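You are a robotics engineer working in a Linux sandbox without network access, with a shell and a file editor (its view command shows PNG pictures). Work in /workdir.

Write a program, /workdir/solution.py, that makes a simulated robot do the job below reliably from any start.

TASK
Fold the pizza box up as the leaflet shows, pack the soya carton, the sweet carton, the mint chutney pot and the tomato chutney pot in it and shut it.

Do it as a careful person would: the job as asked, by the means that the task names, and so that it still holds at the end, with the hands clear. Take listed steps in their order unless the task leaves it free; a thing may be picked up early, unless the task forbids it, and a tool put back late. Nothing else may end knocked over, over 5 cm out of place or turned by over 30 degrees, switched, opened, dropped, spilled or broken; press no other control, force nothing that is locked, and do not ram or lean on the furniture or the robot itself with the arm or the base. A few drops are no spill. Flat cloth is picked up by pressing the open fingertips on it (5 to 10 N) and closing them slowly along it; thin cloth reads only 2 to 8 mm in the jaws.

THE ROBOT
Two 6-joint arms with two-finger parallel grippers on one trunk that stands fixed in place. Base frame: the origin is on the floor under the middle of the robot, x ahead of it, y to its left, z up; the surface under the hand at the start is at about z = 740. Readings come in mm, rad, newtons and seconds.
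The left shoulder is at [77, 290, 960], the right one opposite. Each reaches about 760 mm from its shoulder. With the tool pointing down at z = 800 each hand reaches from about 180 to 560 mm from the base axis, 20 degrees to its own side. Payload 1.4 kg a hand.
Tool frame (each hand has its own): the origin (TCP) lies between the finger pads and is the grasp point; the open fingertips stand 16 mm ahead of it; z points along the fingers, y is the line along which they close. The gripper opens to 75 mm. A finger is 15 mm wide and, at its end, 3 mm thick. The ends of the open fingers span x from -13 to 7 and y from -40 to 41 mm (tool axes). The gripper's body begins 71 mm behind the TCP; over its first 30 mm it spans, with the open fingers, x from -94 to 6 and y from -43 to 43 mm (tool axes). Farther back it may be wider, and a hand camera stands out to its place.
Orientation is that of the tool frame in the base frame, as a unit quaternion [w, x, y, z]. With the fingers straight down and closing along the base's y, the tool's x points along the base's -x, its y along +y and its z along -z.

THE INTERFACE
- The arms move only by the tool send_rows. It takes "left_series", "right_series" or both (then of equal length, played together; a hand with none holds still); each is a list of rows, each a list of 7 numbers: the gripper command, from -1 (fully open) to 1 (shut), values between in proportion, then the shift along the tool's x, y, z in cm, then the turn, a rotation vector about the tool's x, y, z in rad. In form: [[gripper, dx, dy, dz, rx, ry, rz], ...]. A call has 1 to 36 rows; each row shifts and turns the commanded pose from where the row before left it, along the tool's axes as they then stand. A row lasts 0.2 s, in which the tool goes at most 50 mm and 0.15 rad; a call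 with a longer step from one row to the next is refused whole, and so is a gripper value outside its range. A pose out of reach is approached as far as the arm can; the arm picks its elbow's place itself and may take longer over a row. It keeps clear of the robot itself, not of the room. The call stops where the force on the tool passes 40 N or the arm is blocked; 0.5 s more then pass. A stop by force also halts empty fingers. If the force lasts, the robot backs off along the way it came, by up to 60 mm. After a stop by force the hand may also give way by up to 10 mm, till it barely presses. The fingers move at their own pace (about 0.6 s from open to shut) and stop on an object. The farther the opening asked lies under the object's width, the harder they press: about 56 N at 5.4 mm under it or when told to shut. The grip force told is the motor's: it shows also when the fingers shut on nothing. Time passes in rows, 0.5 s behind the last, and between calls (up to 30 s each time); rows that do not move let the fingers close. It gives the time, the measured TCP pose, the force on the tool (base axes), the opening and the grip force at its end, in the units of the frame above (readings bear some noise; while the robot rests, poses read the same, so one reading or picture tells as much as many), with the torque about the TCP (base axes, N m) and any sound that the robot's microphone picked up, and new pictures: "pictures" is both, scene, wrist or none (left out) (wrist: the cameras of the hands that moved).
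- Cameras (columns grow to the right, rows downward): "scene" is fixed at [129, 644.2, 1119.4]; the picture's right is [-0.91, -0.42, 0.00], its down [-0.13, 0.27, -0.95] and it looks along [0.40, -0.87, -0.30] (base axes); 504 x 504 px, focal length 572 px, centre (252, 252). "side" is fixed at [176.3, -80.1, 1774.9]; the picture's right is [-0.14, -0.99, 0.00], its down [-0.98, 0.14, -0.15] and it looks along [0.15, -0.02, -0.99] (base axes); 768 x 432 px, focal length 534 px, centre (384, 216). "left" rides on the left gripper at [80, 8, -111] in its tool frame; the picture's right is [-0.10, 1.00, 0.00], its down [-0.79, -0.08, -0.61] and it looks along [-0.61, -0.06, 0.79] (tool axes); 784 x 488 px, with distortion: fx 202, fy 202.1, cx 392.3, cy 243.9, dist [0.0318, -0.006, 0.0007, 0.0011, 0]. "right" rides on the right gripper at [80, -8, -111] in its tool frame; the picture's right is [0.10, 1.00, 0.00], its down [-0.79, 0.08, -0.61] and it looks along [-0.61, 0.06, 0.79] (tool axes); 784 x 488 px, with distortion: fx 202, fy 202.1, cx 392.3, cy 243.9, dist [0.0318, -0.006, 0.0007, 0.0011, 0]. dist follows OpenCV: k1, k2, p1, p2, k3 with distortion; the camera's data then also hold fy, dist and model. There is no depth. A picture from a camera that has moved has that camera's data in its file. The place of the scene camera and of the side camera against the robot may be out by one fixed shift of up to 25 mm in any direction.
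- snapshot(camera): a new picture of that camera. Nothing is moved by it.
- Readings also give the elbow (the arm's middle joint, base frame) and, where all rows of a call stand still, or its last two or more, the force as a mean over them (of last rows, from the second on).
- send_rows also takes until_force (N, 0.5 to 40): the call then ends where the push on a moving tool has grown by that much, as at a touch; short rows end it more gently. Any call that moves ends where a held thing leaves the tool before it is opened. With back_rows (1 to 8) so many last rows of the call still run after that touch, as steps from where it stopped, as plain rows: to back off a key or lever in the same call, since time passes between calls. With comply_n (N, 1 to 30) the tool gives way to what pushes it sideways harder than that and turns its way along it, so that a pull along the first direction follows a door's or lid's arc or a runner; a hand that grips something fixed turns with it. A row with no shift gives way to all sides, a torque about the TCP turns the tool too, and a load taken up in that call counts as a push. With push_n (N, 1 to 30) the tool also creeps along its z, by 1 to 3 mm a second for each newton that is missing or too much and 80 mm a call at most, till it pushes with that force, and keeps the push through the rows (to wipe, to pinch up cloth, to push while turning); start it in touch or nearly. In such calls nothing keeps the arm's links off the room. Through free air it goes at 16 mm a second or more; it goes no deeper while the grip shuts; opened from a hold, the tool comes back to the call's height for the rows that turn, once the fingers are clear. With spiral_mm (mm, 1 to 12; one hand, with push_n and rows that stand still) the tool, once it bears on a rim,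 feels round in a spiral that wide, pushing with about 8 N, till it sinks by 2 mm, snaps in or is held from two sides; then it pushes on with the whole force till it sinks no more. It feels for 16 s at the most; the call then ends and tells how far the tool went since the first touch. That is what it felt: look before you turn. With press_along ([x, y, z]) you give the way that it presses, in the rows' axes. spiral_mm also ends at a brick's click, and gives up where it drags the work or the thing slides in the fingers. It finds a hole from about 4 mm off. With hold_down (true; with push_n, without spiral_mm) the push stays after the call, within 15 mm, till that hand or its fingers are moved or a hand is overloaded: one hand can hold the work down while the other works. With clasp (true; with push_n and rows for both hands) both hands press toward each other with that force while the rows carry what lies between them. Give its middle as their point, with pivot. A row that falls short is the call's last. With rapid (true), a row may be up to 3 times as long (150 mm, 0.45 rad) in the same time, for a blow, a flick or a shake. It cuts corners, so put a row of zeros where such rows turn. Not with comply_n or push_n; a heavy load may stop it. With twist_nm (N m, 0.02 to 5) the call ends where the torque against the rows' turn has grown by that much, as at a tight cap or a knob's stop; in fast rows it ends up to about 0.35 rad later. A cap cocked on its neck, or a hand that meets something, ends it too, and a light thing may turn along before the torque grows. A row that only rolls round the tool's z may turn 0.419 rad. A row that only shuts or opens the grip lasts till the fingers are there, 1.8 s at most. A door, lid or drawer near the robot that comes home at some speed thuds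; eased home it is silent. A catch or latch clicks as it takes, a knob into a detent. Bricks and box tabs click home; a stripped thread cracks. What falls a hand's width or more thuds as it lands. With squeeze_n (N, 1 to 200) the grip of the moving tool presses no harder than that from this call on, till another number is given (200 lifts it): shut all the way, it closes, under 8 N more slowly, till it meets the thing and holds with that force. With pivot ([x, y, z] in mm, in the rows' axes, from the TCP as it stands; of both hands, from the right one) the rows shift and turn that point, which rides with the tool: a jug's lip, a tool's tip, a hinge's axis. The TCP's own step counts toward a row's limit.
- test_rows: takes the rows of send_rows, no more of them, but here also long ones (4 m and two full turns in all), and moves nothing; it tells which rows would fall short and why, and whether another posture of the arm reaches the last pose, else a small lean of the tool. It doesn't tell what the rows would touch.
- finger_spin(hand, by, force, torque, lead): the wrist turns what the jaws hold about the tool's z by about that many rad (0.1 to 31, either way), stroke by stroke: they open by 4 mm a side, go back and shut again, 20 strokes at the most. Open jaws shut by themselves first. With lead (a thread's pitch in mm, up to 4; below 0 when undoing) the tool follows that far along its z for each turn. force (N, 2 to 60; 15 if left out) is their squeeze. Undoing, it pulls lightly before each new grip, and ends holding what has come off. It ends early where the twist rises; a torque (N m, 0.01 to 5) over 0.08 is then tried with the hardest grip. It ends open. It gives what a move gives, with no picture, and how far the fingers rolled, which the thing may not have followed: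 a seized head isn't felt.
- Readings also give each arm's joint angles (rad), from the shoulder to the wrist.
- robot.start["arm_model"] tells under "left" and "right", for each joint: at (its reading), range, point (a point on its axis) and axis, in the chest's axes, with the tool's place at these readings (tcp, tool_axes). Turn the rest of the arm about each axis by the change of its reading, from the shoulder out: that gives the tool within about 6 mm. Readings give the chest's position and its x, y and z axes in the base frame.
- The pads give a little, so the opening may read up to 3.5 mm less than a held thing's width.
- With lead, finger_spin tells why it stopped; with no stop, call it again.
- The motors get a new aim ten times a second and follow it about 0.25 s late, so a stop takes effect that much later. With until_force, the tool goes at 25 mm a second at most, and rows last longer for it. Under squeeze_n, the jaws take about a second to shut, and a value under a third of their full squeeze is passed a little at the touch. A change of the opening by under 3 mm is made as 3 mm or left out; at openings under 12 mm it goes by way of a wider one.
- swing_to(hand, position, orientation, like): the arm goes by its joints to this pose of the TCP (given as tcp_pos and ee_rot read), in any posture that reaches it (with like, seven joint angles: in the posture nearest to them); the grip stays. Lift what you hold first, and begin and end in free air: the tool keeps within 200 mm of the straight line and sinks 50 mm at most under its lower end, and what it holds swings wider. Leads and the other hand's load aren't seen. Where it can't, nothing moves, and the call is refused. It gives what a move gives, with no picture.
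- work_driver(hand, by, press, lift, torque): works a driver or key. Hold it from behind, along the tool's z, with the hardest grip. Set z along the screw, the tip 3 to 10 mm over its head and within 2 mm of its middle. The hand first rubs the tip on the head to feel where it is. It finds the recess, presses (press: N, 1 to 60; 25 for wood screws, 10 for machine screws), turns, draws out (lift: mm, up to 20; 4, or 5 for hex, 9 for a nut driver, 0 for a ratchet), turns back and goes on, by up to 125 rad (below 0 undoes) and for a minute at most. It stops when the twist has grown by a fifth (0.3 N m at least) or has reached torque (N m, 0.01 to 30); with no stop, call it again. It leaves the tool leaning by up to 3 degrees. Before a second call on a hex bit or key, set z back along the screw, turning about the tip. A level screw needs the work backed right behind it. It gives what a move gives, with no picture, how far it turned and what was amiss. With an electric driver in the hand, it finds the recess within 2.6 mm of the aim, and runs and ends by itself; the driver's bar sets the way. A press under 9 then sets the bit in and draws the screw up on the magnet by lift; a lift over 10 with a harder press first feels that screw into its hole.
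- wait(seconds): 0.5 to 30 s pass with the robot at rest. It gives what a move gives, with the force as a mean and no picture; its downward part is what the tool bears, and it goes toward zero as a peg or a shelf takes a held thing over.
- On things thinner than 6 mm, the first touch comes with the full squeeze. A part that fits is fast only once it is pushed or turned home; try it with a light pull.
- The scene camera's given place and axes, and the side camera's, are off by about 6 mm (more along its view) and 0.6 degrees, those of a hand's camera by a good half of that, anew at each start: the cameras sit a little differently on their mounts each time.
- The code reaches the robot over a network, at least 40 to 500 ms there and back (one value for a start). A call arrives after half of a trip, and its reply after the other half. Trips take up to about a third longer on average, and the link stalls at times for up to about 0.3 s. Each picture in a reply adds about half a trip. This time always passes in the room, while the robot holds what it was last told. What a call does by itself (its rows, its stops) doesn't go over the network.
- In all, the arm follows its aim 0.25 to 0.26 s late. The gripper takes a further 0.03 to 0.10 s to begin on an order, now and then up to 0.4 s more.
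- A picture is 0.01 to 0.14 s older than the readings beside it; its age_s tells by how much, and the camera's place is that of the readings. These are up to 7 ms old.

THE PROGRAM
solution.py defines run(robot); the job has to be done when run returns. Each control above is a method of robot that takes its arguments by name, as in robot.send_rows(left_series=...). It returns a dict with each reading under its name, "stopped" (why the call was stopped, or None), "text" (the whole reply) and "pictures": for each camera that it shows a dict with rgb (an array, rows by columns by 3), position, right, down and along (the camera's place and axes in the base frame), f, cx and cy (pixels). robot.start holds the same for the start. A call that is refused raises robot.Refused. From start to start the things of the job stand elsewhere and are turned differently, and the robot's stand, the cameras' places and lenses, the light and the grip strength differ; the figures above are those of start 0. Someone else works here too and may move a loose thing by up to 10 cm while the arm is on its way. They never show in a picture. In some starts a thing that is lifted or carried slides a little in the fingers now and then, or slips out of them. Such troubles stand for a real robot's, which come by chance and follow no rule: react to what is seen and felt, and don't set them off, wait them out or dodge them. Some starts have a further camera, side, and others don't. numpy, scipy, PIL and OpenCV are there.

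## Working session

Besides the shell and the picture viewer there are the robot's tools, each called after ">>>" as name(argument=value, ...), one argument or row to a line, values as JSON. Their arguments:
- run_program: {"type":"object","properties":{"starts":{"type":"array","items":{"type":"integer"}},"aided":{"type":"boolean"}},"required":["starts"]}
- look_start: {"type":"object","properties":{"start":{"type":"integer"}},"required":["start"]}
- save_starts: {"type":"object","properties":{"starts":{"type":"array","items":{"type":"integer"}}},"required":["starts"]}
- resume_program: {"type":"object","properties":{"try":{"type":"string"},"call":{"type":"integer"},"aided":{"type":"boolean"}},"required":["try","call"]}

Start 0 reads:
t: 0.0
left_tcp_pos: [302.6, 141.4, 1015.3]
left_ee_rot: [-0.002, 0.001, 1.0, 0.006]
left_force: [0.2, 0.3, -0.1]
left_ft_torque: [0.0, -0.01, -0.01]
left_gripper_width: 74.9
left_grip_force: 0.1
left_joint angles: [0.51, 0.232, 0.0, 1.426, 1.492, 1.58, 0.508]
left_elbow: [129.9, 261.0, 1217.0]
right_tcp_pos: [356.5, -167.0, 952.8]
right_ee_rot: [0.0, -0.002, 1.0, 0.004]
right_force: [0.3, -0.6, -0.4]
right_ft_torque: [0.0, 0.0, 0.01]
right_gripper_width: 74.9
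right_grip_force: 0.0
right_joint angles: [0.37, 0.361, 0.0, 1.504, 1.274, 1.564, 0.367]
right_elbow: [166.0, -259.0, 1207.2]
chest position: [-0.1, -0.0, 960.1]
chest axes: [[1.0, 0.0, 0.0], [0.0, 1.0, 0.0], [0.0, 0.0, 1.0]]
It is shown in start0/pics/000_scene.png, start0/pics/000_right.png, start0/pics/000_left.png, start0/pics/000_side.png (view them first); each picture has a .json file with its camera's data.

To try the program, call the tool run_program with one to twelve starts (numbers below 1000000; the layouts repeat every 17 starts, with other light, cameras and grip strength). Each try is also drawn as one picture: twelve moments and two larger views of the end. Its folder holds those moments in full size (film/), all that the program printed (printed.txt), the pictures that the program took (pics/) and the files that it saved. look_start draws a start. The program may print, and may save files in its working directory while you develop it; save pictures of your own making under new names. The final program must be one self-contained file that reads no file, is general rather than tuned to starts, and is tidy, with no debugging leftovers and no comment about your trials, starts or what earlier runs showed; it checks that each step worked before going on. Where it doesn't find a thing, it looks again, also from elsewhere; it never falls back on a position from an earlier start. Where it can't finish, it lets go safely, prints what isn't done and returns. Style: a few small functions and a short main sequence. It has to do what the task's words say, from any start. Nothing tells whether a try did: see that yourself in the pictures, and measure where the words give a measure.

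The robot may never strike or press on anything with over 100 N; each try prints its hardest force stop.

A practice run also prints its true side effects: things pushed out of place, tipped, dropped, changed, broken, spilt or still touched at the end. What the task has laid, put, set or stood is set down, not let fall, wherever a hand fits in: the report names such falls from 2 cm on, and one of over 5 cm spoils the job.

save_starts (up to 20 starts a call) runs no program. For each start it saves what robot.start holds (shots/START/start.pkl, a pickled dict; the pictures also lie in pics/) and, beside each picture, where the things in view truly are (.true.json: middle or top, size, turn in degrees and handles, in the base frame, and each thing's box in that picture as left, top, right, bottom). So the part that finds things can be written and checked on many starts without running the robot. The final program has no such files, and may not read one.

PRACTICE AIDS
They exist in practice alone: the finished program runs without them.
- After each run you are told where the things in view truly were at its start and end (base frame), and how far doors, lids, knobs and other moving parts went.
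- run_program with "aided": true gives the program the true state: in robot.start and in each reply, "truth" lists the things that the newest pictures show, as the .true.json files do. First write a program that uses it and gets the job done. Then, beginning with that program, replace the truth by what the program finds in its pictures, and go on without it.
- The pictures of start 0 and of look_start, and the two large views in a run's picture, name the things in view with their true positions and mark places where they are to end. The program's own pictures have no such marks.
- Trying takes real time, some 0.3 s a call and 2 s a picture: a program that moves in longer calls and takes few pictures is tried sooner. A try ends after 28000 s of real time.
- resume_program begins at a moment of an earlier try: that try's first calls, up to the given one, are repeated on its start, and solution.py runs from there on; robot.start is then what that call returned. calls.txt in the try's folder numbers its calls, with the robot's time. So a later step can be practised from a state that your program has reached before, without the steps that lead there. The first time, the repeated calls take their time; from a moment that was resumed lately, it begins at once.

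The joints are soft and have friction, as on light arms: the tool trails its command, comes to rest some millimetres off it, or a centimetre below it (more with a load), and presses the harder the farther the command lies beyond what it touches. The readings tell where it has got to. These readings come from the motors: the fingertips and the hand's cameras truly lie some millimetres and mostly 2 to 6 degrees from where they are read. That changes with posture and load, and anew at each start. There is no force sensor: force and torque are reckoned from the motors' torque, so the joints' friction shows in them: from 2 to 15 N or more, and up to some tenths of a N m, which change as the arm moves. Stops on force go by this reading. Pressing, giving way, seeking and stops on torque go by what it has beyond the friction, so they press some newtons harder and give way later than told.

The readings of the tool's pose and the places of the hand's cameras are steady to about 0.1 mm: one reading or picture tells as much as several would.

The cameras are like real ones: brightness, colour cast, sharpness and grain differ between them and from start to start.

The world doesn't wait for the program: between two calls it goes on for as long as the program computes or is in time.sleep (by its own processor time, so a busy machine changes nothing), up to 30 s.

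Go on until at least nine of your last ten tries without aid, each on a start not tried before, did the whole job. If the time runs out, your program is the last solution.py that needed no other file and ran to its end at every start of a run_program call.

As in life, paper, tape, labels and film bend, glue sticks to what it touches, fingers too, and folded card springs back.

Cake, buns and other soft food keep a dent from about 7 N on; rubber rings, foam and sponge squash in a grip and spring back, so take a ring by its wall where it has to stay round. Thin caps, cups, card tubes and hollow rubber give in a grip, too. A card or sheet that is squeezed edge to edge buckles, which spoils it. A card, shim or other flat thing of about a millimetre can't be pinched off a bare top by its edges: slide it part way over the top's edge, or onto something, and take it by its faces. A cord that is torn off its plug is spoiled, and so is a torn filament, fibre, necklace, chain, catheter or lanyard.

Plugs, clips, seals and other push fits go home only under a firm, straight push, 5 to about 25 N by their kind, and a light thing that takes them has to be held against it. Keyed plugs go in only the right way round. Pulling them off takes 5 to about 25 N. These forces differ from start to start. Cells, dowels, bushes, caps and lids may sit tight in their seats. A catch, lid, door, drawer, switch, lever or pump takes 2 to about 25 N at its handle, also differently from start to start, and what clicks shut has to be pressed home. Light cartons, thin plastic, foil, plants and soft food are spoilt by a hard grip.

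```bash
cd /workdir; ls -laR . | head -50; for f in start0/pics/*.json; do echo $f; cat $f; echo; done; nproc; free -g
```

```text
.:
total 16
drwxr-xr-x  4 agent agent 4096 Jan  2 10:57 .
drwxr-xr-x 22 root  root  4096 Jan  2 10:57 ..
drwxr-xr-x  2 agent agent 4096 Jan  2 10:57 pics
drwxr-xr-x  3 agent agent 4096 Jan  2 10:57 start0

./pics:
total 8
drwxr-xr-x 2 agent agent 4096 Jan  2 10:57 .
drwxr-xr-x 4 agent agent 4096 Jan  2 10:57 ..

./start0:
total 12
drwxr-xr-x 3 agent agent 4096 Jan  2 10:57 .
drwxr-xr-x 4 agent agent 4096 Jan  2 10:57 ..
drwxr-xr-x 2 agent agent 4096 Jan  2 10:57 pics

./start0/pics:
total 1912
drwxr-xr-x 2 agent agent   4096 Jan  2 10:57 .
drwxr-xr-x 3 agent agent   4096 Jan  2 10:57 ..
-rw-r--r-- 1 agent agent    273 Jan  1  1970 000_left.json
-rw-r--r-- 1 agent agent 527643 Jan  1  1970 000_left.png
-rw-r--r-- 1 agent agent    272 Jan  1  1970 000_right.json
-rw-r--r-- 1 agent agent 568975 Jan  1  1970 000_right.png
-rw-r--r-- 1 agent agent    195 Jan  1  1970 000_scene.json
-rw-r--r-- 1 agent agent 344896 Jan  1  1970 000_scene.png
-rw-r--r-- 1 agent agent    196 Jan  1  1970 000_side.json
-rw-r--r-- 1 agent agent 483828 Jan  1  1970 000_side.png
start0/pics/000_left.json
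{"position": [222.2, 147.7, 1126.0], "right": [0.0986, 0.995, 0.0117], "down": [0.7896, -0.0854, 0.6077], "along": [0.6056, -0.0507, -0.7942], "f": 202.0, "cx": 392.3, "cy": 243.9, "fy": 202.1, "dist": [0.0318, -0.006, 0.0007, 0.0011, 0], "model": "radial", "age_s": 0.087}
start0/pics/000_right.json
{"position": [275.8, -176.3, 1063.4], "right": [-0.102, 0.9948, 0.0073], "down": [0.787, 0.0763, 0.6122], "along": [0.6085, 0.0683, -0.7906], "f": 202.0, "cx": 392.3, "cy": 243.9, "fy": 202.1, "dist": [0.0318, -0.006, 0.0007, 0.0011, 0], "model": "radial", "age_s": 0.092}
start0/pics/000_scene.json
{"position": [129.0, 644.2, 1119.4], "right": [-0.9075, -0.42, 0.0], "down": [-0.1267, 0.2739, -0.9534], "along": [0.4004, -0.8652, -0.3018], "f": 572.3, "cx": 252.0, "cy": 252.0, "age_s": 0.066}
start0/pics/000_side.json
{"position": [176.3, -80.1, 1774.9], "right": [-0.1371, -0.9906, 0.0], "down": [-0.9798, 0.1356, -0.1468], "along": [0.1454, -0.0201, -0.9892], "f": 534.0, "cx": 384.0, "cy": 216.0, "age_s": 0.08}
2
               total        used        free      shared  buff/cache   available
Mem:               3           0           3           0           0           3
Swap:              0           0           0
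```

View /workdir/start0/pics/000_scene.png

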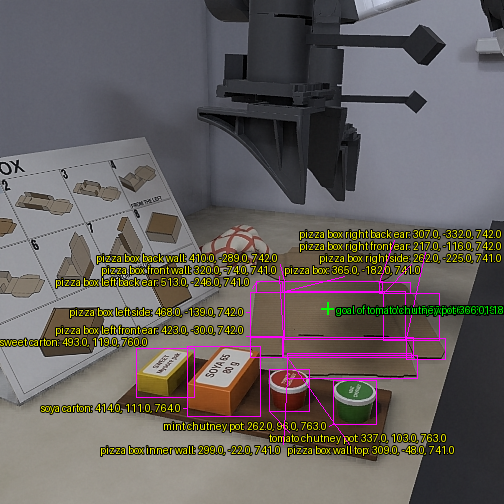

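View /workdir/start0/pics/000_side.png

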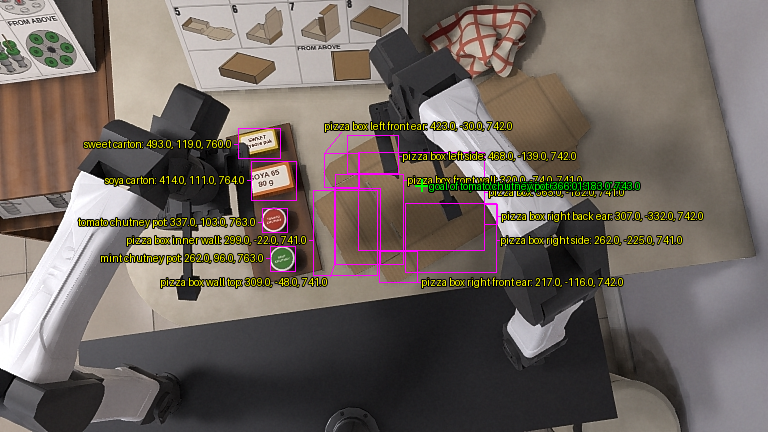

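View /workdir/start0/pics/000_left.png

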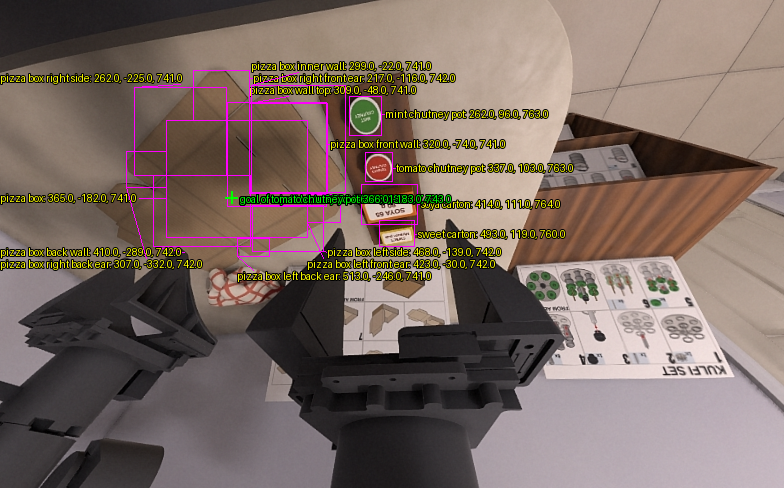

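View /workdir/start0/pics/000_right.png

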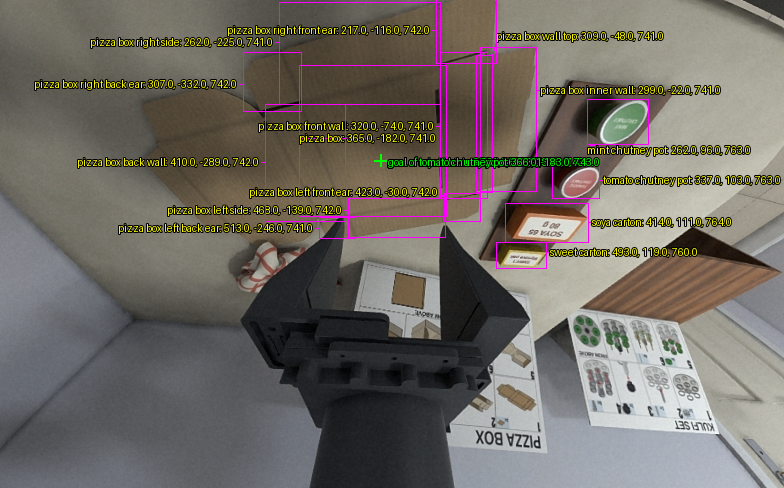

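>>> save_starts(
  starts=[0,1,2,3,4,5,6,7,8,9,10,11,12,13,14,15,16],
)

```text
shots/0: start.pkl, pics/000_scene.true.json, pics/000_right.true.json, pics/000_left.true.json, pics/000_side.true.json
shots/1: start.pkl, pics/000_scene.true.json, pics/000_right.true.json, pics/000_left.true.json, pics/000_side.true.json
shots/2: start.pkl, pics/000_scene.true.json, pics/000_right.true.json, pics/000_left.true.json, pics/000_side.true.json
shots/3: start.pkl, pics/000_scene.true.json, pics/000_right.true.json, pics/000_left.true.json, pics/000_side.true.json
shots/4: start.pkl, pics/000_scene.true.json, pics/000_right.true.json, pics/000_left.true.json, pics/000_side.true.json
shots/5: start.pkl, pics/000_scene.true.json, pics/000_right.true.json, pics/000_left.true.json, pics/000_side.true.json
shots/6: start.pkl, pics/000_scene.true.json, pics/000_right.true.json, pics/000_left.true.json, pics/000_side.true.json
shots/7: start.pkl, pics/000_scene.true.json, pics/000_right.true.json, pics/000_left.true.json, pics/000_side.true.json
shots/8: start.pkl, pics/000_scene.true.json, pics/000_right.true.json, pics/000_left.true.json, pics/000_side.true.json
shots/9: start.pkl, pics/000_scene.true.json, pics/000_right.true.json, pics/000_left.true.json, pics/000_side.true.json
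shots/10: start.pkl, pics/000_scene.true.json, pics/000_right.true.json, pics/000_left.true.json, pics/000_side.true.json
shots/11: start.pkl, pics/000_scene.true.json, pics/000_right.true.json, pics/000_left.true.json, pics/000_side.true.json
shots/12: start.pkl, pics/000_scene.true.json, pics/000_right.true.json, pics/000_left.true.json, pics/000_side.true.json
shots/13: start.pkl, pics/000_scene.true.json, pics/000_right.true.json, pics/000_left.true.json, pics/000_side.true.json
shots/14: start.pkl, pics/000_scene.true.json, pics/000_right.true.json, pics/000_left.true.json, pics/000_side.true.json
shots/15: start.pkl, pics/000_scene.true.json, pics/000_right.true.json, pics/000_left.true.json, pics/000_side.true.json
shots/16: start.pkl, pics/000_scene.true.json, pics/000_right.true.json, pics/000_left.true.json, pics/000_side.true.json
```

```bash
cd /workdir; ls -R shots/0; cat shots/0/pics/000_side.true.json; echo; python3 -c "
import pickle
d=pickle.load(open('shots/0/start.pkl','rb'))
for k,v in d.items():
    if k!='pictures': print(k,':',v)
print({k:list(v.keys()) for k,v in d['pictures'].items()})
"; python3 -V; pip list 2>/dev/null
```

```text
shots/0:
pics
start.pkl

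shots/0/pics:
000_left.json
000_left.png
000_left.true.json
000_right.json
000_right.png
000_right.true.json
000_scene.json
000_scene.png
000_scene.true.json
000_side.json
000_side.png
000_side.true.json
{"time_s": 0.0, "things": [{"name": "pizza box", "centre": [365.0, -182.0, 741.0], "size": [173.0, 183.0, 3.0], "yaw": -157.0, "tilt": 0, "foot_top_z": [740.0, 743.0], "box": [358, 152, 484, 250]}, {"name": "soya carton", "centre": [414.0, 111.0, 764.0], "size": [100.0, 52.0, 32.0], "yaw": -84.0, "tilt": 0, "foot_top_z": [748.0, 780.0], "box": [251, 161, 296, 200]}, {"name": "pizza box inside", "top": [366.0, -183.0, 743.0], "size": [146.0, 146.0], "yaw": -157.0}, {"name": "sweet carton", "centre": [493.0, 119.0, 760.0], "size": [72.0, 42.0, 24.0], "yaw": -84.0, "tilt": 0, "foot_top_z": [748.0, 772.0], "box": [238, 128, 280, 158]}, {"name": "mint chutney pot", "centre": [262.0, 96.0, 763.0], "size": [46.0, 46.0, 30.0], "yaw": -84.0, "tilt": 0, "foot_top_z": [748.0, 778.0], "box": [270, 246, 295, 271]}, {"name": "tomato chutney pot", "centre": [337.0, 103.0, 763.0], "size": [46.0, 46.0, 30.0], "yaw": -84.0, "tilt": 0, "foot_top_z": [748.0, 778.0], "box": [262, 208, 287, 232]}, {"name": "pizza box front wall", "centre": [320.0, -74.0, 741.0], "moves": "turns", "axis": [0.92, 0.39, 0.0], "pivot": [330.0, -97.0, 742.0], "now": -0.0, "shut_open": [90.0, 0.0], "box": [335, 174, 403, 264]}, {"name": "pizza box right side", "centre": [262.0, -225.0, 741.0], "moves": "turns", "axis": [-0.39, 0.92, 0.0], "pivot": [286.0, -215.0, 741.0], "now": 0.0, "shut_open": [90.0, 0.0], "box": [405, 203, 496, 272]}, {"name": "pizza box left side", "centre": [468.0, -139.0, 742.0], "moves": "turns", "axis": [0.39, -0.92, 0.0], "pivot": [445.0, -148.0, 741.0], "now": -0.0, "shut_open": [90.0, 0.0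], "box": [347, 135, 398, 173]}, {"name": "pizza box wall top", "centre": [309.0, -48.0, 741.0], "moves": "turns", "axis": [0.92, 0.39, 0.0], "pivot": [311.0, -51.0, 741.0], "now": 0.0, "shut_open": [90.0, 0.0], "box": [334, 188, 380, 264]}, {"name": "pizza box back wall", "centre": [410.0, -289.0, 742.0], "moves": "turns", "axis": [-0.92, -0.39, 0.0], "pivot": [401.0, -266.0, 741.0], "now": 0.3, "shut_open": [90.0, 0.0]}, {"name": "pizza box right front ear", "centre": [217.0, -116.0, 742.0], "handles": [[212.0, -94.0, 742.0]], "moves": "turns", "axis": [0.92, 0.39, 0.0], "pivot": [228.0, -144.0, 741.0], "now": 0.0, "shut_open": [90.0, 0.0], "box": [379, 251, 417, 282]}, {"name": "pizza box left front ear", "centre": [423.0, -30.0, 742.0], "handles": [[405.0, -13.0, 742.0]], "moves": "turns", "axis": [0.92, 0.39, 0.0], "pivot": [435.0, -57.0, 742.0], "now": -0.0, "shut_open": [90.0, 0.0], "box": [324, 153, 359, 187]}, {"name": "pizza box inner wall", "centre": [299.0, -22.0, 741.0], "handles": [[292.0, -7.0, 741.0]], "moves": "turns", "axis": [0.92, 0.39, 0.0], "pivot": [308.0, -45.0, 741.0], "now": 0.0, "shut_open": [90.0, 0.0], "box": [313, 190, 377, 275]}, {"name": "pizza box right back ear", "centre": [307.0, -332.0, 742.0], "handles": [[320.0, -350.0, 742.0]], "moves": "turns", "axis": [-0.92, -0.39, 0.0], "pivot": [296.0, -306.0, 741.0], "now": 0.0, "shut_open": [90.0, 0.0], "box": [484, 204, 497, 224]}, {"name": "pizza box left back ear", "centre": [513.0, -246.0, 741.0], "handles": [[512.0, -270.0, 741.0]], "moves": "turns", "axis": [-0.92, -0.39, 0.0], "pivot": [503.0, -220.0, 741.0], "now": 0.0, "shut_open": [90.0, 0.0]}]}
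stopped : None
text : t: 0.0
left_tcp_pos: [302.6, 141.4, 1015.3]
left_ee_rot: [-0.002, 0.001, 1.0, 0.006]
left_force: [0.2, 0.3, -0.1]
left_ft_torque: [0.0, -0.01, -0.01]
left_gripper_width: 74.9
left_grip_force: 0.1
left_joint angles: [0.51, 0.232, 0.0, 1.426, 1.492, 1.58, 0.508]
left_elbow: [129.9, 261.0, 1217.0]
right_tcp_pos: [356.5, -167.0, 952.8]
right_ee_rot: [0.0, -0.002, 1.0, 0.004]
right_force: [0.3, -0.6, -0.4]
right_ft_torque: [0.0, 0.0, 0.01]
right_gripper_width: 74.9
right_grip_force: 0.0
right_joint angles: [0.37, 0.361, 0.0, 1.504, 1.274, 1.564, 0.367]
right_elbow: [166.0, -259.0, 1207.2]
chest position: [-0.1, -0.0, 960.1]
chest axes: [[1.0, 0.0, 0.0], [0.0, 1.0, 0.0], [0.0, 0.0, 1.0]]
t : 0.0
left_tcp_pos : [302.6, 141.4, 1015.3]
left_ee_rot : [-0.002, 0.001, 1.0, 0.006]
left_force : [0.2, 0.3, -0.1]
left_ft_torque : [0.0, -0.01, -0.01]
left_gripper_width : 74.9
left_grip_force : 0.1
left_joint angles : [0.51, 0.232, 0.0, 1.426, 1.492, 1.58, 0.508]
left_elbow : [129.9, 261.0, 1217.0]
right_tcp_pos : [356.5, -167.0, 952.8]
right_ee_rot : [0.0, -0.002, 1.0, 0.004]
right_force : [0.3, -0.6, -0.4]
right_ft_torque : [0.0, 0.0, 0.01]
right_gripper_width : 74.9
right_grip_force : 0.0
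right_joint angles : [0.37, 0.361, 0.0, 1.504, 1.274, 1.564, 0.367]
right_elbow : [166.0, -259.0, 1207.2]
chest position : [-0.1, -0.0, 960.1]
chest axes : [[1.0, 0.0, 0.0], [0.0, 1.0, 0.0], [0.0, 0.0, 1.0]]
arm_model : {'left': {'at': [0.50981, 0.23195, 0.0, 1.42663, 1.49243, 1.5797, 0.50737], 'range': [[-2.58309, 3.01942], [-1.53589, 2.05949], [0.0, 0.0], [0.03491, 3.05433], [-1.53589, 1.53589], [0.03491, 3.10669], [-2.05949, 2.05949]], 'point': [[60.0, 300.0, -40.9], [77.4, 290.2, 0.0], [77.4, 290.2, 0.0], [130.4, 260.6, 256.9], [348.1, 138.9, 295.2], [381.9, 120.0, 220.8], [347.3, 139.7, 185.9]], 'axis': [[0.0, 0.0, -1.0], [0.4879, 0.8729, 0.0], [0.0, 0.0, 0.0], [0.4879, 0.8729, 0.0], [0.4879, 0.8729, 0.0], [0.8728, -0.4879, -0.0095], [0.004, -0.0123, 0.9999]], 'slides': [False, False, False, False, False, False, False], 'tcp': [302.8, 141.5, 55.1], 'tool_axes': [[-1.0, 0.0024, 0.004], [0.0025, 0.9999, 0.0123], [-0.004, 0.0123, -0.9999]]}, 'right': {'at': [0.36966, 0.36111, 0.0, 1.50482, 1.27339, 1.56399, 0.36687], 'range': [[-2.58309, 3.01942], [-1.53589, 2.05949], [0.0, 0.0], [0.03491, 3.05433], [-1.53589, 1.53589], [0.03491, 3.10669], [-2.05949, 2.05949]], 'point': [[60.0, -300.0, -40.9], [78.6, -292.8, 0.0], [78.6, -292.8, 0.0], [165.6, -259.1, 247.0], [400.5, -168.1, 233.2], [437.5, -153.8, 159.3], [400.6, -167.8, 123.9]], 'axis': [[0.0, 0.0, 1.0], [-0.3612, 0.9325, 0.0], [0.0, 0.0, 0.0], [-0.3612, 0.9325, 0.0], [-0.3612, 0.9325, 0.0], [-0.9325, -0.3612, -0.0024], [-0.0002, 0.0072, -1.0]], 'slides': [False, False, False, False, False, False, False], 'tcp': [356.6, -167.0, -7.1], 'tool_axes': [[-1.0, -0.0027, 0.0002], [-0.0026, 1.0, 0.0072], [-0.0002, 0.0072, -1.0]]}}
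{'scene': ['position', 'right', 'down', 'along', 'f', 'cx', 'cy', 'age_s', 'rgb'], 'right': ['position', 'right', 'down', 'along', 'f', 'cx', 'cy', 'fy', 'dist', 'model', 'age_s', 'rgb'], 'left': ['position', 'right', 'down', 'along', 'f', 'cx', 'cy', 'fy', 'dist', 'model', 'age_s', 'rgb'], 'side': ['position', 'right', 'down', 'along', 'f', 'cx', 'cy', 'age_s', 'rgb']}
Python 3.13.15
```

View /workdir/shots/0/pics/000_side.png

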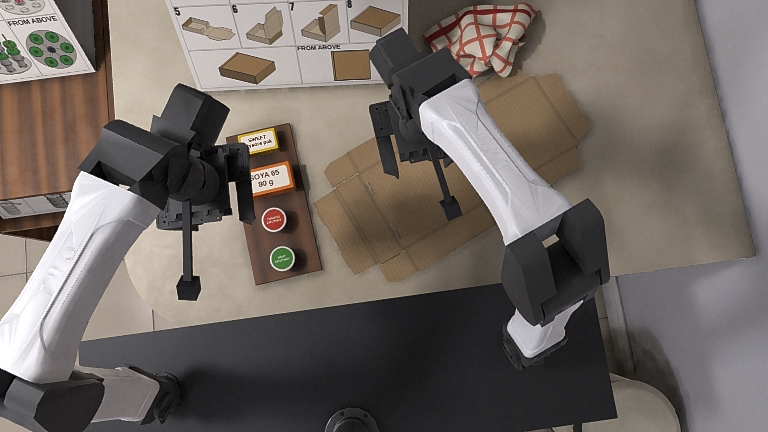

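```bash
cd /workdir; mkdir -p tmp; cat > tmp/mont.py <<'EOF'
import cv2, numpy as np, json, os, pickle
ims=[]
for s in range(17):
    p=f'shots/{s}/pics/000_side.png'
    im=cv2.imread(p) if os.path.exists(p) else np.zeros((432,768,3),np.uint8)
    im=cv2.resize(im,(640,360),interpolation=cv2.INTER_AREA)
    cv2.putText(im,str(s),(10,30),0,1,(0,0,255),2)
    ims.append(im)
ims.append(np.zeros_like(ims[0]))
for k in range(2):
    cv2.imwrite(f'tmp/m{k}.png',np.vstack([np.hstack(ims[k*9+r*3:k*9+r*3+3]) for r in range(3)]))
for s in range(17):
    th={}
    for c in ['scene','side','left','right']:
        p=f'shots/{s}/pics/000_{c}.true.json'
        if os.path.exists(p):
            for t in json.load(open(p))['things']: th[t['name']]=t
    d=pickle.load(open(f'shots/{s}/start.pkl','rb'))
    print(s,list(d['pictures']), d['chest position'], d['left_tcp_pos'],d['right_tcp_pos'])
    for n,t in th.items():
        if 'size' in t: print('   ',n,t.get('centre',t.get('top')),t['size'],t['yaw'])
    print('   ',[n.replace('pizza box ','') for n,t in th.items() if 'size' not in t])
EOF
python3 tmp/mont.py
```

```text
0 ['scene', 'right', 'left', 'side'] [-0.1, -0.0, 960.1] [302.6, 141.4, 1015.3] [356.5, -167.0, 952.8]
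    pizza box [365.0, -182.0, 741.0] [173.0, 183.0, 3.0] -157.0
    soya carton [414.0, 111.0, 764.0] [100.0, 52.0, 32.0] -84.0
    pizza box inside [366.0, -183.0, 743.0] [146.0, 146.0] -157.0
    sweet carton [493.0, 119.0, 760.0] [72.0, 42.0, 24.0] -84.0
    mint chutney pot [262.0, 96.0, 763.0] [46.0, 46.0, 30.0] -84.0
    tomato chutney pot [337.0, 103.0, 763.0] [46.0, 46.0, 30.0] -84.0
    ['front wall', 'right side', 'left side', 'wall top', 'back wall', 'right front ear', 'left front ear', 'inner wall', 'right back ear', 'left back ear']
1 ['scene', 'right', 'left', 'side'] [0.0, 0.1, 960.0] [326.9, 273.8, 951.6] [269.4, -47.2, 952.7]
    pizza box [392.0, -124.0, 741.0] [173.0, 183.0, 3.0] -151.0
    soya carton [434.0, 197.0, 764.0] [100.0, 52.0, 32.0] -94.0
    pizza box inside [393.0, -125.0, 743.0] [146.0, 146.0] -151.0
    sweet carton [513.0, 191.0, 760.0] [72.0, 42.0, 24.0] -94.0
    mint chutney pot [281.0, 206.0, 763.0] [46.0, 46.0, 30.0] -94.0
    tomato chutney pot [356.0, 202.0, 763.0] [46.0, 46.0, 30.0] -94.0
    snack board [396.0, 199.0, 744.0] [130.0, 300.0, 8.0] -94.0
    ['right front ear', 'front wall', 'wall top', 'inner wall', 'right side', 'left front ear', 'left side', 'right back ear', 'back wall']
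2 ['scene', 'right', 'left', 'side'] [-0.1, -0.2, 960.0] [318.7, 429.4, 952.5] [271.4, -0.9, 953.2]
    pizza box [366.0, 5.0, 741.0] [173.0, 183.0, 3.0] 162.0
    soya carton [419.0, 304.0, 764.0] [100.0, 52.0, 32.0] -80.0
    pizza box inside [366.0, 3.0, 743.0] [146.0, 146.0] 162.0
    sweet carton [497.0, 318.0, 760.0] [72.0, 42.0, 24.0] -80.0
    mint chutney pot [268.0, 277.0, 763.0] [46.0, 46.0, 30.0] -80.0
    tomato chutney pot [342.0, 290.0, 763.0] [46.0, 46.0, 30.0] -80.0
    snack board [382.0, 297.0, 744.0] [130.0, 300.0, 8.0] -80.0
    ['right side', 'right back ear', 'back wall', 'right front ear', 'front wall', 'right lid wing', 'wall top', 'left side', 'lid']
3 ['scene', 'right', 'left', 'side'] [-0.3, 0.0, 960.0] [244.9, 485.0, 981.0] [324.2, -79.6, 952.5]
    pizza box [412.0, -172.0, 741.0] [173.0, 183.0, 3.0] -166.0
    soya carton [458.0, 156.0, 764.0] [100.0, 52.0, 32.0] -88.0
    pizza box inside [413.0, -173.0, 743.0] [146.0, 146.0] -166.0
    sweet carton [537.0, 159.0, 760.0] [72.0, 42.0, 24.0] -88.0
    mint chutney pot [305.0, 152.0, 763.0] [46.0, 46.0, 30.0] -88.0
    tomato chutney pot [380.0, 154.0, 763.0] [46.0, 46.0, 30.0] -88.0
    snack board [420.0, 155.0, 744.0] [130.0, 300.0, 8.0] -88.0
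    ['right front ear', 'front wall', 'wall top', 'inner wall', 'right side', 'left front ear', 'left side', 'right back ear', 'back wall']
4 ['scene', 'right', 'left', 'side'] [0.1, -0.0, 959.8] [299.6, 146.2, 1000.4] [316.4, -102.0, 953.2]
    pizza box [415.0, -174.0, 741.0] [173.0, 183.0, 3.0] -176.0
    soya carton [332.0, 220.0, 764.0] [100.0, 52.0, 32.0] 2.0
    pizza box inside [415.0, -176.0, 743.0] [146.0, 146.0] -176.0
    sweet carton [329.0, 299.0, 760.0] [72.0, 42.0, 24.0] 2.0
    mint chutney pot [339.0, 67.0, 763.0] [46.0, 46.0, 30.0] 2.0
    tomato chutney pot [336.0, 142.0, 763.0] [46.0, 46.0, 30.0] 2.0
    snack board [334.0, 182.0, 744.0] [130.0, 300.0, 8.0] 2.0
    ['right front ear', 'right side', 'front wall', 'wall top', 'inner wall', 'right back ear', 'left front ear', 'back wall', 'left side']
5 ['scene', 'right', 'left', 'side'] [0.1, 0.1, 959.8] [318.1, 231.5, 976.1] [269.4, -48.6, 978.6]
    pizza box [357.0, -129.0, 741.0] [173.0, 183.0, 3.0] 171.0
    soya carton [404.0, 201.0, 764.0] [100.0, 52.0, 32.0] -118.0
    pizza box inside [357.0, -131.0, 743.0] [146.0, 146.0] 171.0
    sweet carton [474.0, 165.0, 760.0] [72.0, 42.0, 24.0] -118.0
    mint chutney pot [269.0, 272.0, 763.0] [46.0, 46.0, 30.0] -118.0
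    tomato chutney pot [335.0, 238.0, 763.0] [46.0, 46.0, 30.0] -118.0
    snack board [371.0, 219.0, 744.0] [130.0, 300.0, 8.0] -118.0
    ['right front ear', 'right side', 'front wall', 'wall top', 'inner wall', 'right back ear', 'back wall', 'left front ear', 'left side']
6 ['scene', 'right', 'left', 'side'] [0.0, -0.2, 959.9] [264.6, 293.3, 951.3] [271.7, -17.7, 953.4]
    pizza box [413.0, -58.0, 741.0] [173.0, 183.0, 3.0] 172.0
    soya carton [421.0, 239.0, 764.0] [100.0, 52.0, 32.0] -88.0
    pizza box inside [413.0, -60.0, 743.0] [146.0, 146.0] 172.0
    sweet carton [500.0, 241.0, 760.0] [72.0, 42.0, 24.0] -88.0
    mint chutney pot [268.0, 234.0, 763.0] [46.0, 46.0, 30.0] -88.0
    tomato chutney pot [343.0, 236.0, 763.0] [46.0, 46.0, 30.0] -88.0
    snack board [383.0, 237.0, 744.0] [130.0, 300.0, 8.0] -88.0
    ['right side', 'right front ear', 'right back ear', 'front wall', 'back wall', 'wall top', 'inner wall', 'right lid wing', 'left side']
7 ['scene', 'right', 'left', 'side'] [-0.2, 0.0, 959.9] [346.7, 497.8, 953.3] [344.9, -192.5, 972.2]
    pizza box [480.0, -217.0, 741.0] [173.0, 183.0, 3.0] 163.0
    soya carton [484.0, 93.0, 764.0] [100.0, 52.0, 32.0] -85.0
    pizza box inside [479.0, -219.0, 743.0] [146.0, 146.0] 163.0
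    sweet carton [563.0, 100.0, 760.0] [72.0, 42.0, 24.0] -85.0
    mint chutney pot [332.0, 79.0, 763.0] [46.0, 46.0, 30.0] -85.0
    tomato chutney pot [406.0, 85.0, 763.0] [46.0, 46.0, 30.0] -85.0
    ['right side', 'right back ear', 'right front ear', 'back wall', 'front wall', 'wall top', 'right lid wing', 'inner wall', 'left side', 'lid']
8 ['scene', 'right', 'left', 'side'] [-0.0, 0.0, 959.8] [312.9, 360.3, 1010.3] [273.2, -6.1, 954.5]
    pizza box [426.0, -42.0, 742.0] [173.0, 183.0, 3.0] -135.0
    soya carton [509.0, 363.0, 764.0] [100.0, 52.0, 32.0] -18.0
    pizza box inside [427.0, -44.0, 743.0] [146.0, 146.0] -135.0
    sweet carton [534.0, 438.0, 760.0] [72.0, 42.0, 24.0] -18.0
    mint chutney pot [461.0, 218.0, 763.0] [46.0, 46.0, 30.0] -19.0
    tomato chutney pot [484.0, 289.0, 763.0] [46.0, 46.0, 30.0] -18.0
    snack board [497.0, 327.0, 744.0] [130.0, 300.0, 8.0] -18.0
    ['right front ear', 'front wall', 'wall top', 'inner wall', 'right side', 'left front ear', 'left side', 'right back ear', 'back wall']
9 ['scene', 'right', 'left', 'side'] [0.0, 0.0, 959.9] [308.8, 372.2, 949.8] [337.0, -368.0, 952.3]
    pizza box [274.0, -312.0, 741.0] [173.0, 183.0, 3.0] 139.0
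    soya carton [467.0, -66.0, 764.0] [100.0, 52.0, 32.0] -143.0
    pizza box inside [273.0, -314.0, 743.0] [146.0, 146.0] 139.0
    sweet carton [515.0, -129.0, 760.0] [72.0, 42.0, 24.0] -143.0
    mint chutney pot [374.0, 56.0, 763.0] [46.0, 46.0, 30.0] -143.0
    tomato chutney pot [420.0, -4.0, 763.0] [46.0, 46.0, 30.0] -143.0
    pizza box leaflet [601.0, -371.0, 873.0] [420.0, 193.0, 265.0] -134.0
    ['left side', 'left back ear', 'left front ear', 'back wall', 'front wall', 'wall top', 'inner wall', 'right side', 'towel']
10 ['scene', 'right', 'left', 'side'] [-0.1, -0.0, 959.9] [318.2, 97.2, 952.6] [331.4, -212.8, 953.0]
    pizza box [432.0, -262.0, 741.0] [173.0, 183.0, 3.0] 174.0
    soya carton [418.0, 85.0, 764.0] [100.0, 52.0, 32.0] -94.0
    pizza box inside [432.0, -264.0, 743.0] [146.0, 146.0] 174.0
    sweet carton [497.0, 80.0, 760.0] [72.0, 42.0, 24.0] -94.0
    mint chutney pot [266.0, 95.0, 763.0] [46.0, 46.0, 30.0] -94.0
    tomato chutney pot [341.0, 90.0, 763.0] [46.0, 46.0, 30.0] -94.0
    snack board [380.0, 88.0, 744.0] [130.0, 300.0, 8.0] -94.0
    ['right side', 'right front ear', 'front wall', 'right back ear', 'wall top', 'inner wall', 'back wall', 'left side', 'left front ear']
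11 ['scene', 'right', 'left', 'side'] [0.1, 0.0, 960.2] [248.2, 480.0, 987.1] [306.7, -129.5, 953.3]
    pizza box [470.0, -152.0, 741.0] [173.0, 183.0, 3.0] 162.0
    soya carton [472.0, 148.0, 764.0] [100.0, 52.0, 32.0] -75.0
    pizza box inside [469.0, -153.0, 743.0] [146.0, 146.0] 162.0
    sweet carton [548.0, 168.0, 760.0] [72.0, 42.0, 24.0] -75.0
    mint chutney pot [324.0, 108.0, 763.0] [46.0, 46.0, 30.0] -75.0
    tomato chutney pot [397.0, 128.0, 763.0] [46.0, 46.0, 30.0] -75.0
    ['right side', 'right back ear', 'right front ear', 'back wall', 'right lid wing', 'front wall', 'wall top', 'lid', 'inner wall', 'left side']
12 ['scene', 'right', 'left', 'side'] [-0.2, -0.1, 959.9] [224.6, 500.6, 1007.3] [270.8, -35.8, 978.1]
    pizza box [515.0, -134.0, 741.0] [173.0, 183.0, 3.0] 162.0
    soya carton [425.0, 301.0, 764.0] [100.0, 52.0, 32.0] 63.0
    pizza box inside [515.0, -136.0, 743.0] [146.0, 146.0] 162.0
    sweet carton [355.0, 337.0, 760.0] [72.0, 42.0, 24.0] 63.0
    mint chutney pot [561.0, 231.0, 763.0] [46.0, 46.0, 30.0] 63.0
    tomato chutney pot [495.0, 265.0, 763.0] [46.0, 46.0, 30.0] 63.0
    snack board [459.0, 284.0, 744.0] [130.0, 300.0, 8.0] 63.0
    ['right side', 'right front ear', 'right back ear', 'front wall', 'wall top', 'back wall', 'right lid wing', 'inner wall', 'lid']
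13 ['scene', 'right', 'left', 'side'] [-0.1, 0.1, 960.1] [303.6, 138.9, 985.4] [257.7, -91.5, 1011.4]
    pizza box [392.0, -180.0, 741.0] [173.0, 183.0, 3.0] -172.0
    soya carton [381.0, 186.0, 764.0] [100.0, 52.0, 32.0] -101.0
    pizza box inside [393.0, -182.0, 743.0] [146.0, 146.0] -172.0
    sweet carton [459.0, 171.0, 760.0] [72.0, 42.0, 24.0] -101.0
    mint chutney pot [231.0, 216.0, 763.0] [46.0, 46.0, 30.0] -101.0
    tomato chutney pot [305.0, 201.0, 763.0] [46.0, 46.0, 30.0] -101.0
    snack board [344.0, 194.0, 744.0] [130.0, 300.0, 8.0] -101.0
    ['right front ear', 'right side', 'inner wall', 'front wall', 'wall top', 'right back ear', 'left front ear', 'back wall', 'left side']
14 ['scene', 'right', 'left', 'side'] [0.1, -0.1, 960.0] [358.4, 252.7, 952.7] [267.2, -57.8, 952.8]
    pizza box [427.0, -91.0, 742.0] [173.0, 183.0, 3.0] -151.0
    soya carton [456.0, 227.0, 764.0] [100.0, 52.0, 32.0] -108.0
    pizza box inside [427.0, -92.0, 743.0] [146.0, 146.0] -151.0
    sweet carton [531.0, 202.0, 760.0] [72.0, 42.0, 24.0] -108.0
    mint chutney pot [310.0, 275.0, 763.0] [46.0, 46.0, 30.0] -108.0
    tomato chutney pot [382.0, 252.0, 763.0] [46.0, 46.0, 30.0] -108.0
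    snack board [420.0, 239.0, 744.0] [130.0, 300.0, 8.0] -108.0
    ['right front ear', 'right side', 'front wall', 'wall top', 'inner wall', 'right back ear', 'left front ear', 'back wall', 'left side']
15 ['scene', 'right', 'left', 'side'] [-0.0, 0.1, 960.2] [298.7, 259.4, 951.7] [267.2, -59.8, 976.6]
    pizza box [478.0, -81.0, 742.0] [173.0, 183.0, 3.0] -168.0
    soya carton [466.0, 235.0, 764.0] [100.0, 52.0, 32.0] -86.0
    pizza box inside [479.0, -83.0, 743.0] [146.0, 146.0] -168.0
    sweet carton [545.0, 240.0, 760.0] [72.0, 42.0, 24.0] -86.0
    mint chutney pot [314.0, 224.0, 763.0] [46.0, 46.0, 30.0] -86.0
    tomato chutney pot [389.0, 229.0, 763.0] [46.0, 46.0, 30.0] -86.0
    snack board [429.0, 232.0, 744.0] [130.0, 300.0, 8.0] -86.0
    ['right side', 'right front ear', 'right back ear', 'inner wall', 'front wall', 'wall top', 'back wall', 'right lid wing', 'left side']
16 ['scene', 'right', 'left', 'side'] [0.0, -0.1, 960.0] [186.7, 527.0, 1022.1] [270.8, 21.8, 954.1]
    pizza box [329.0, -75.0, 741.0] [173.0, 183.0, 3.0] -177.0
    soya carton [413.0, 296.0, 764.0] [100.0, 52.0, 32.0] 156.0
    pizza box inside [330.0, -77.0, 743.0] [146.0, 146.0] -177.0
    sweet carton [381.0, 224.0, 760.0] [72.0, 42.0, 24.0] 156.0
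    mint chutney pot [476.0, 436.0, 763.0] [46.0, 46.0, 30.0] 156.0
    tomato chutney pot [445.0, 367.0, 763.0] [46.0, 46.0, 30.0] 156.0
    ['front wall', 'right front ear', 'wall top', 'inner wall', 'right side', 'left front ear', 'left side', 'back wall', 'right back ear', 'left back ear']
```

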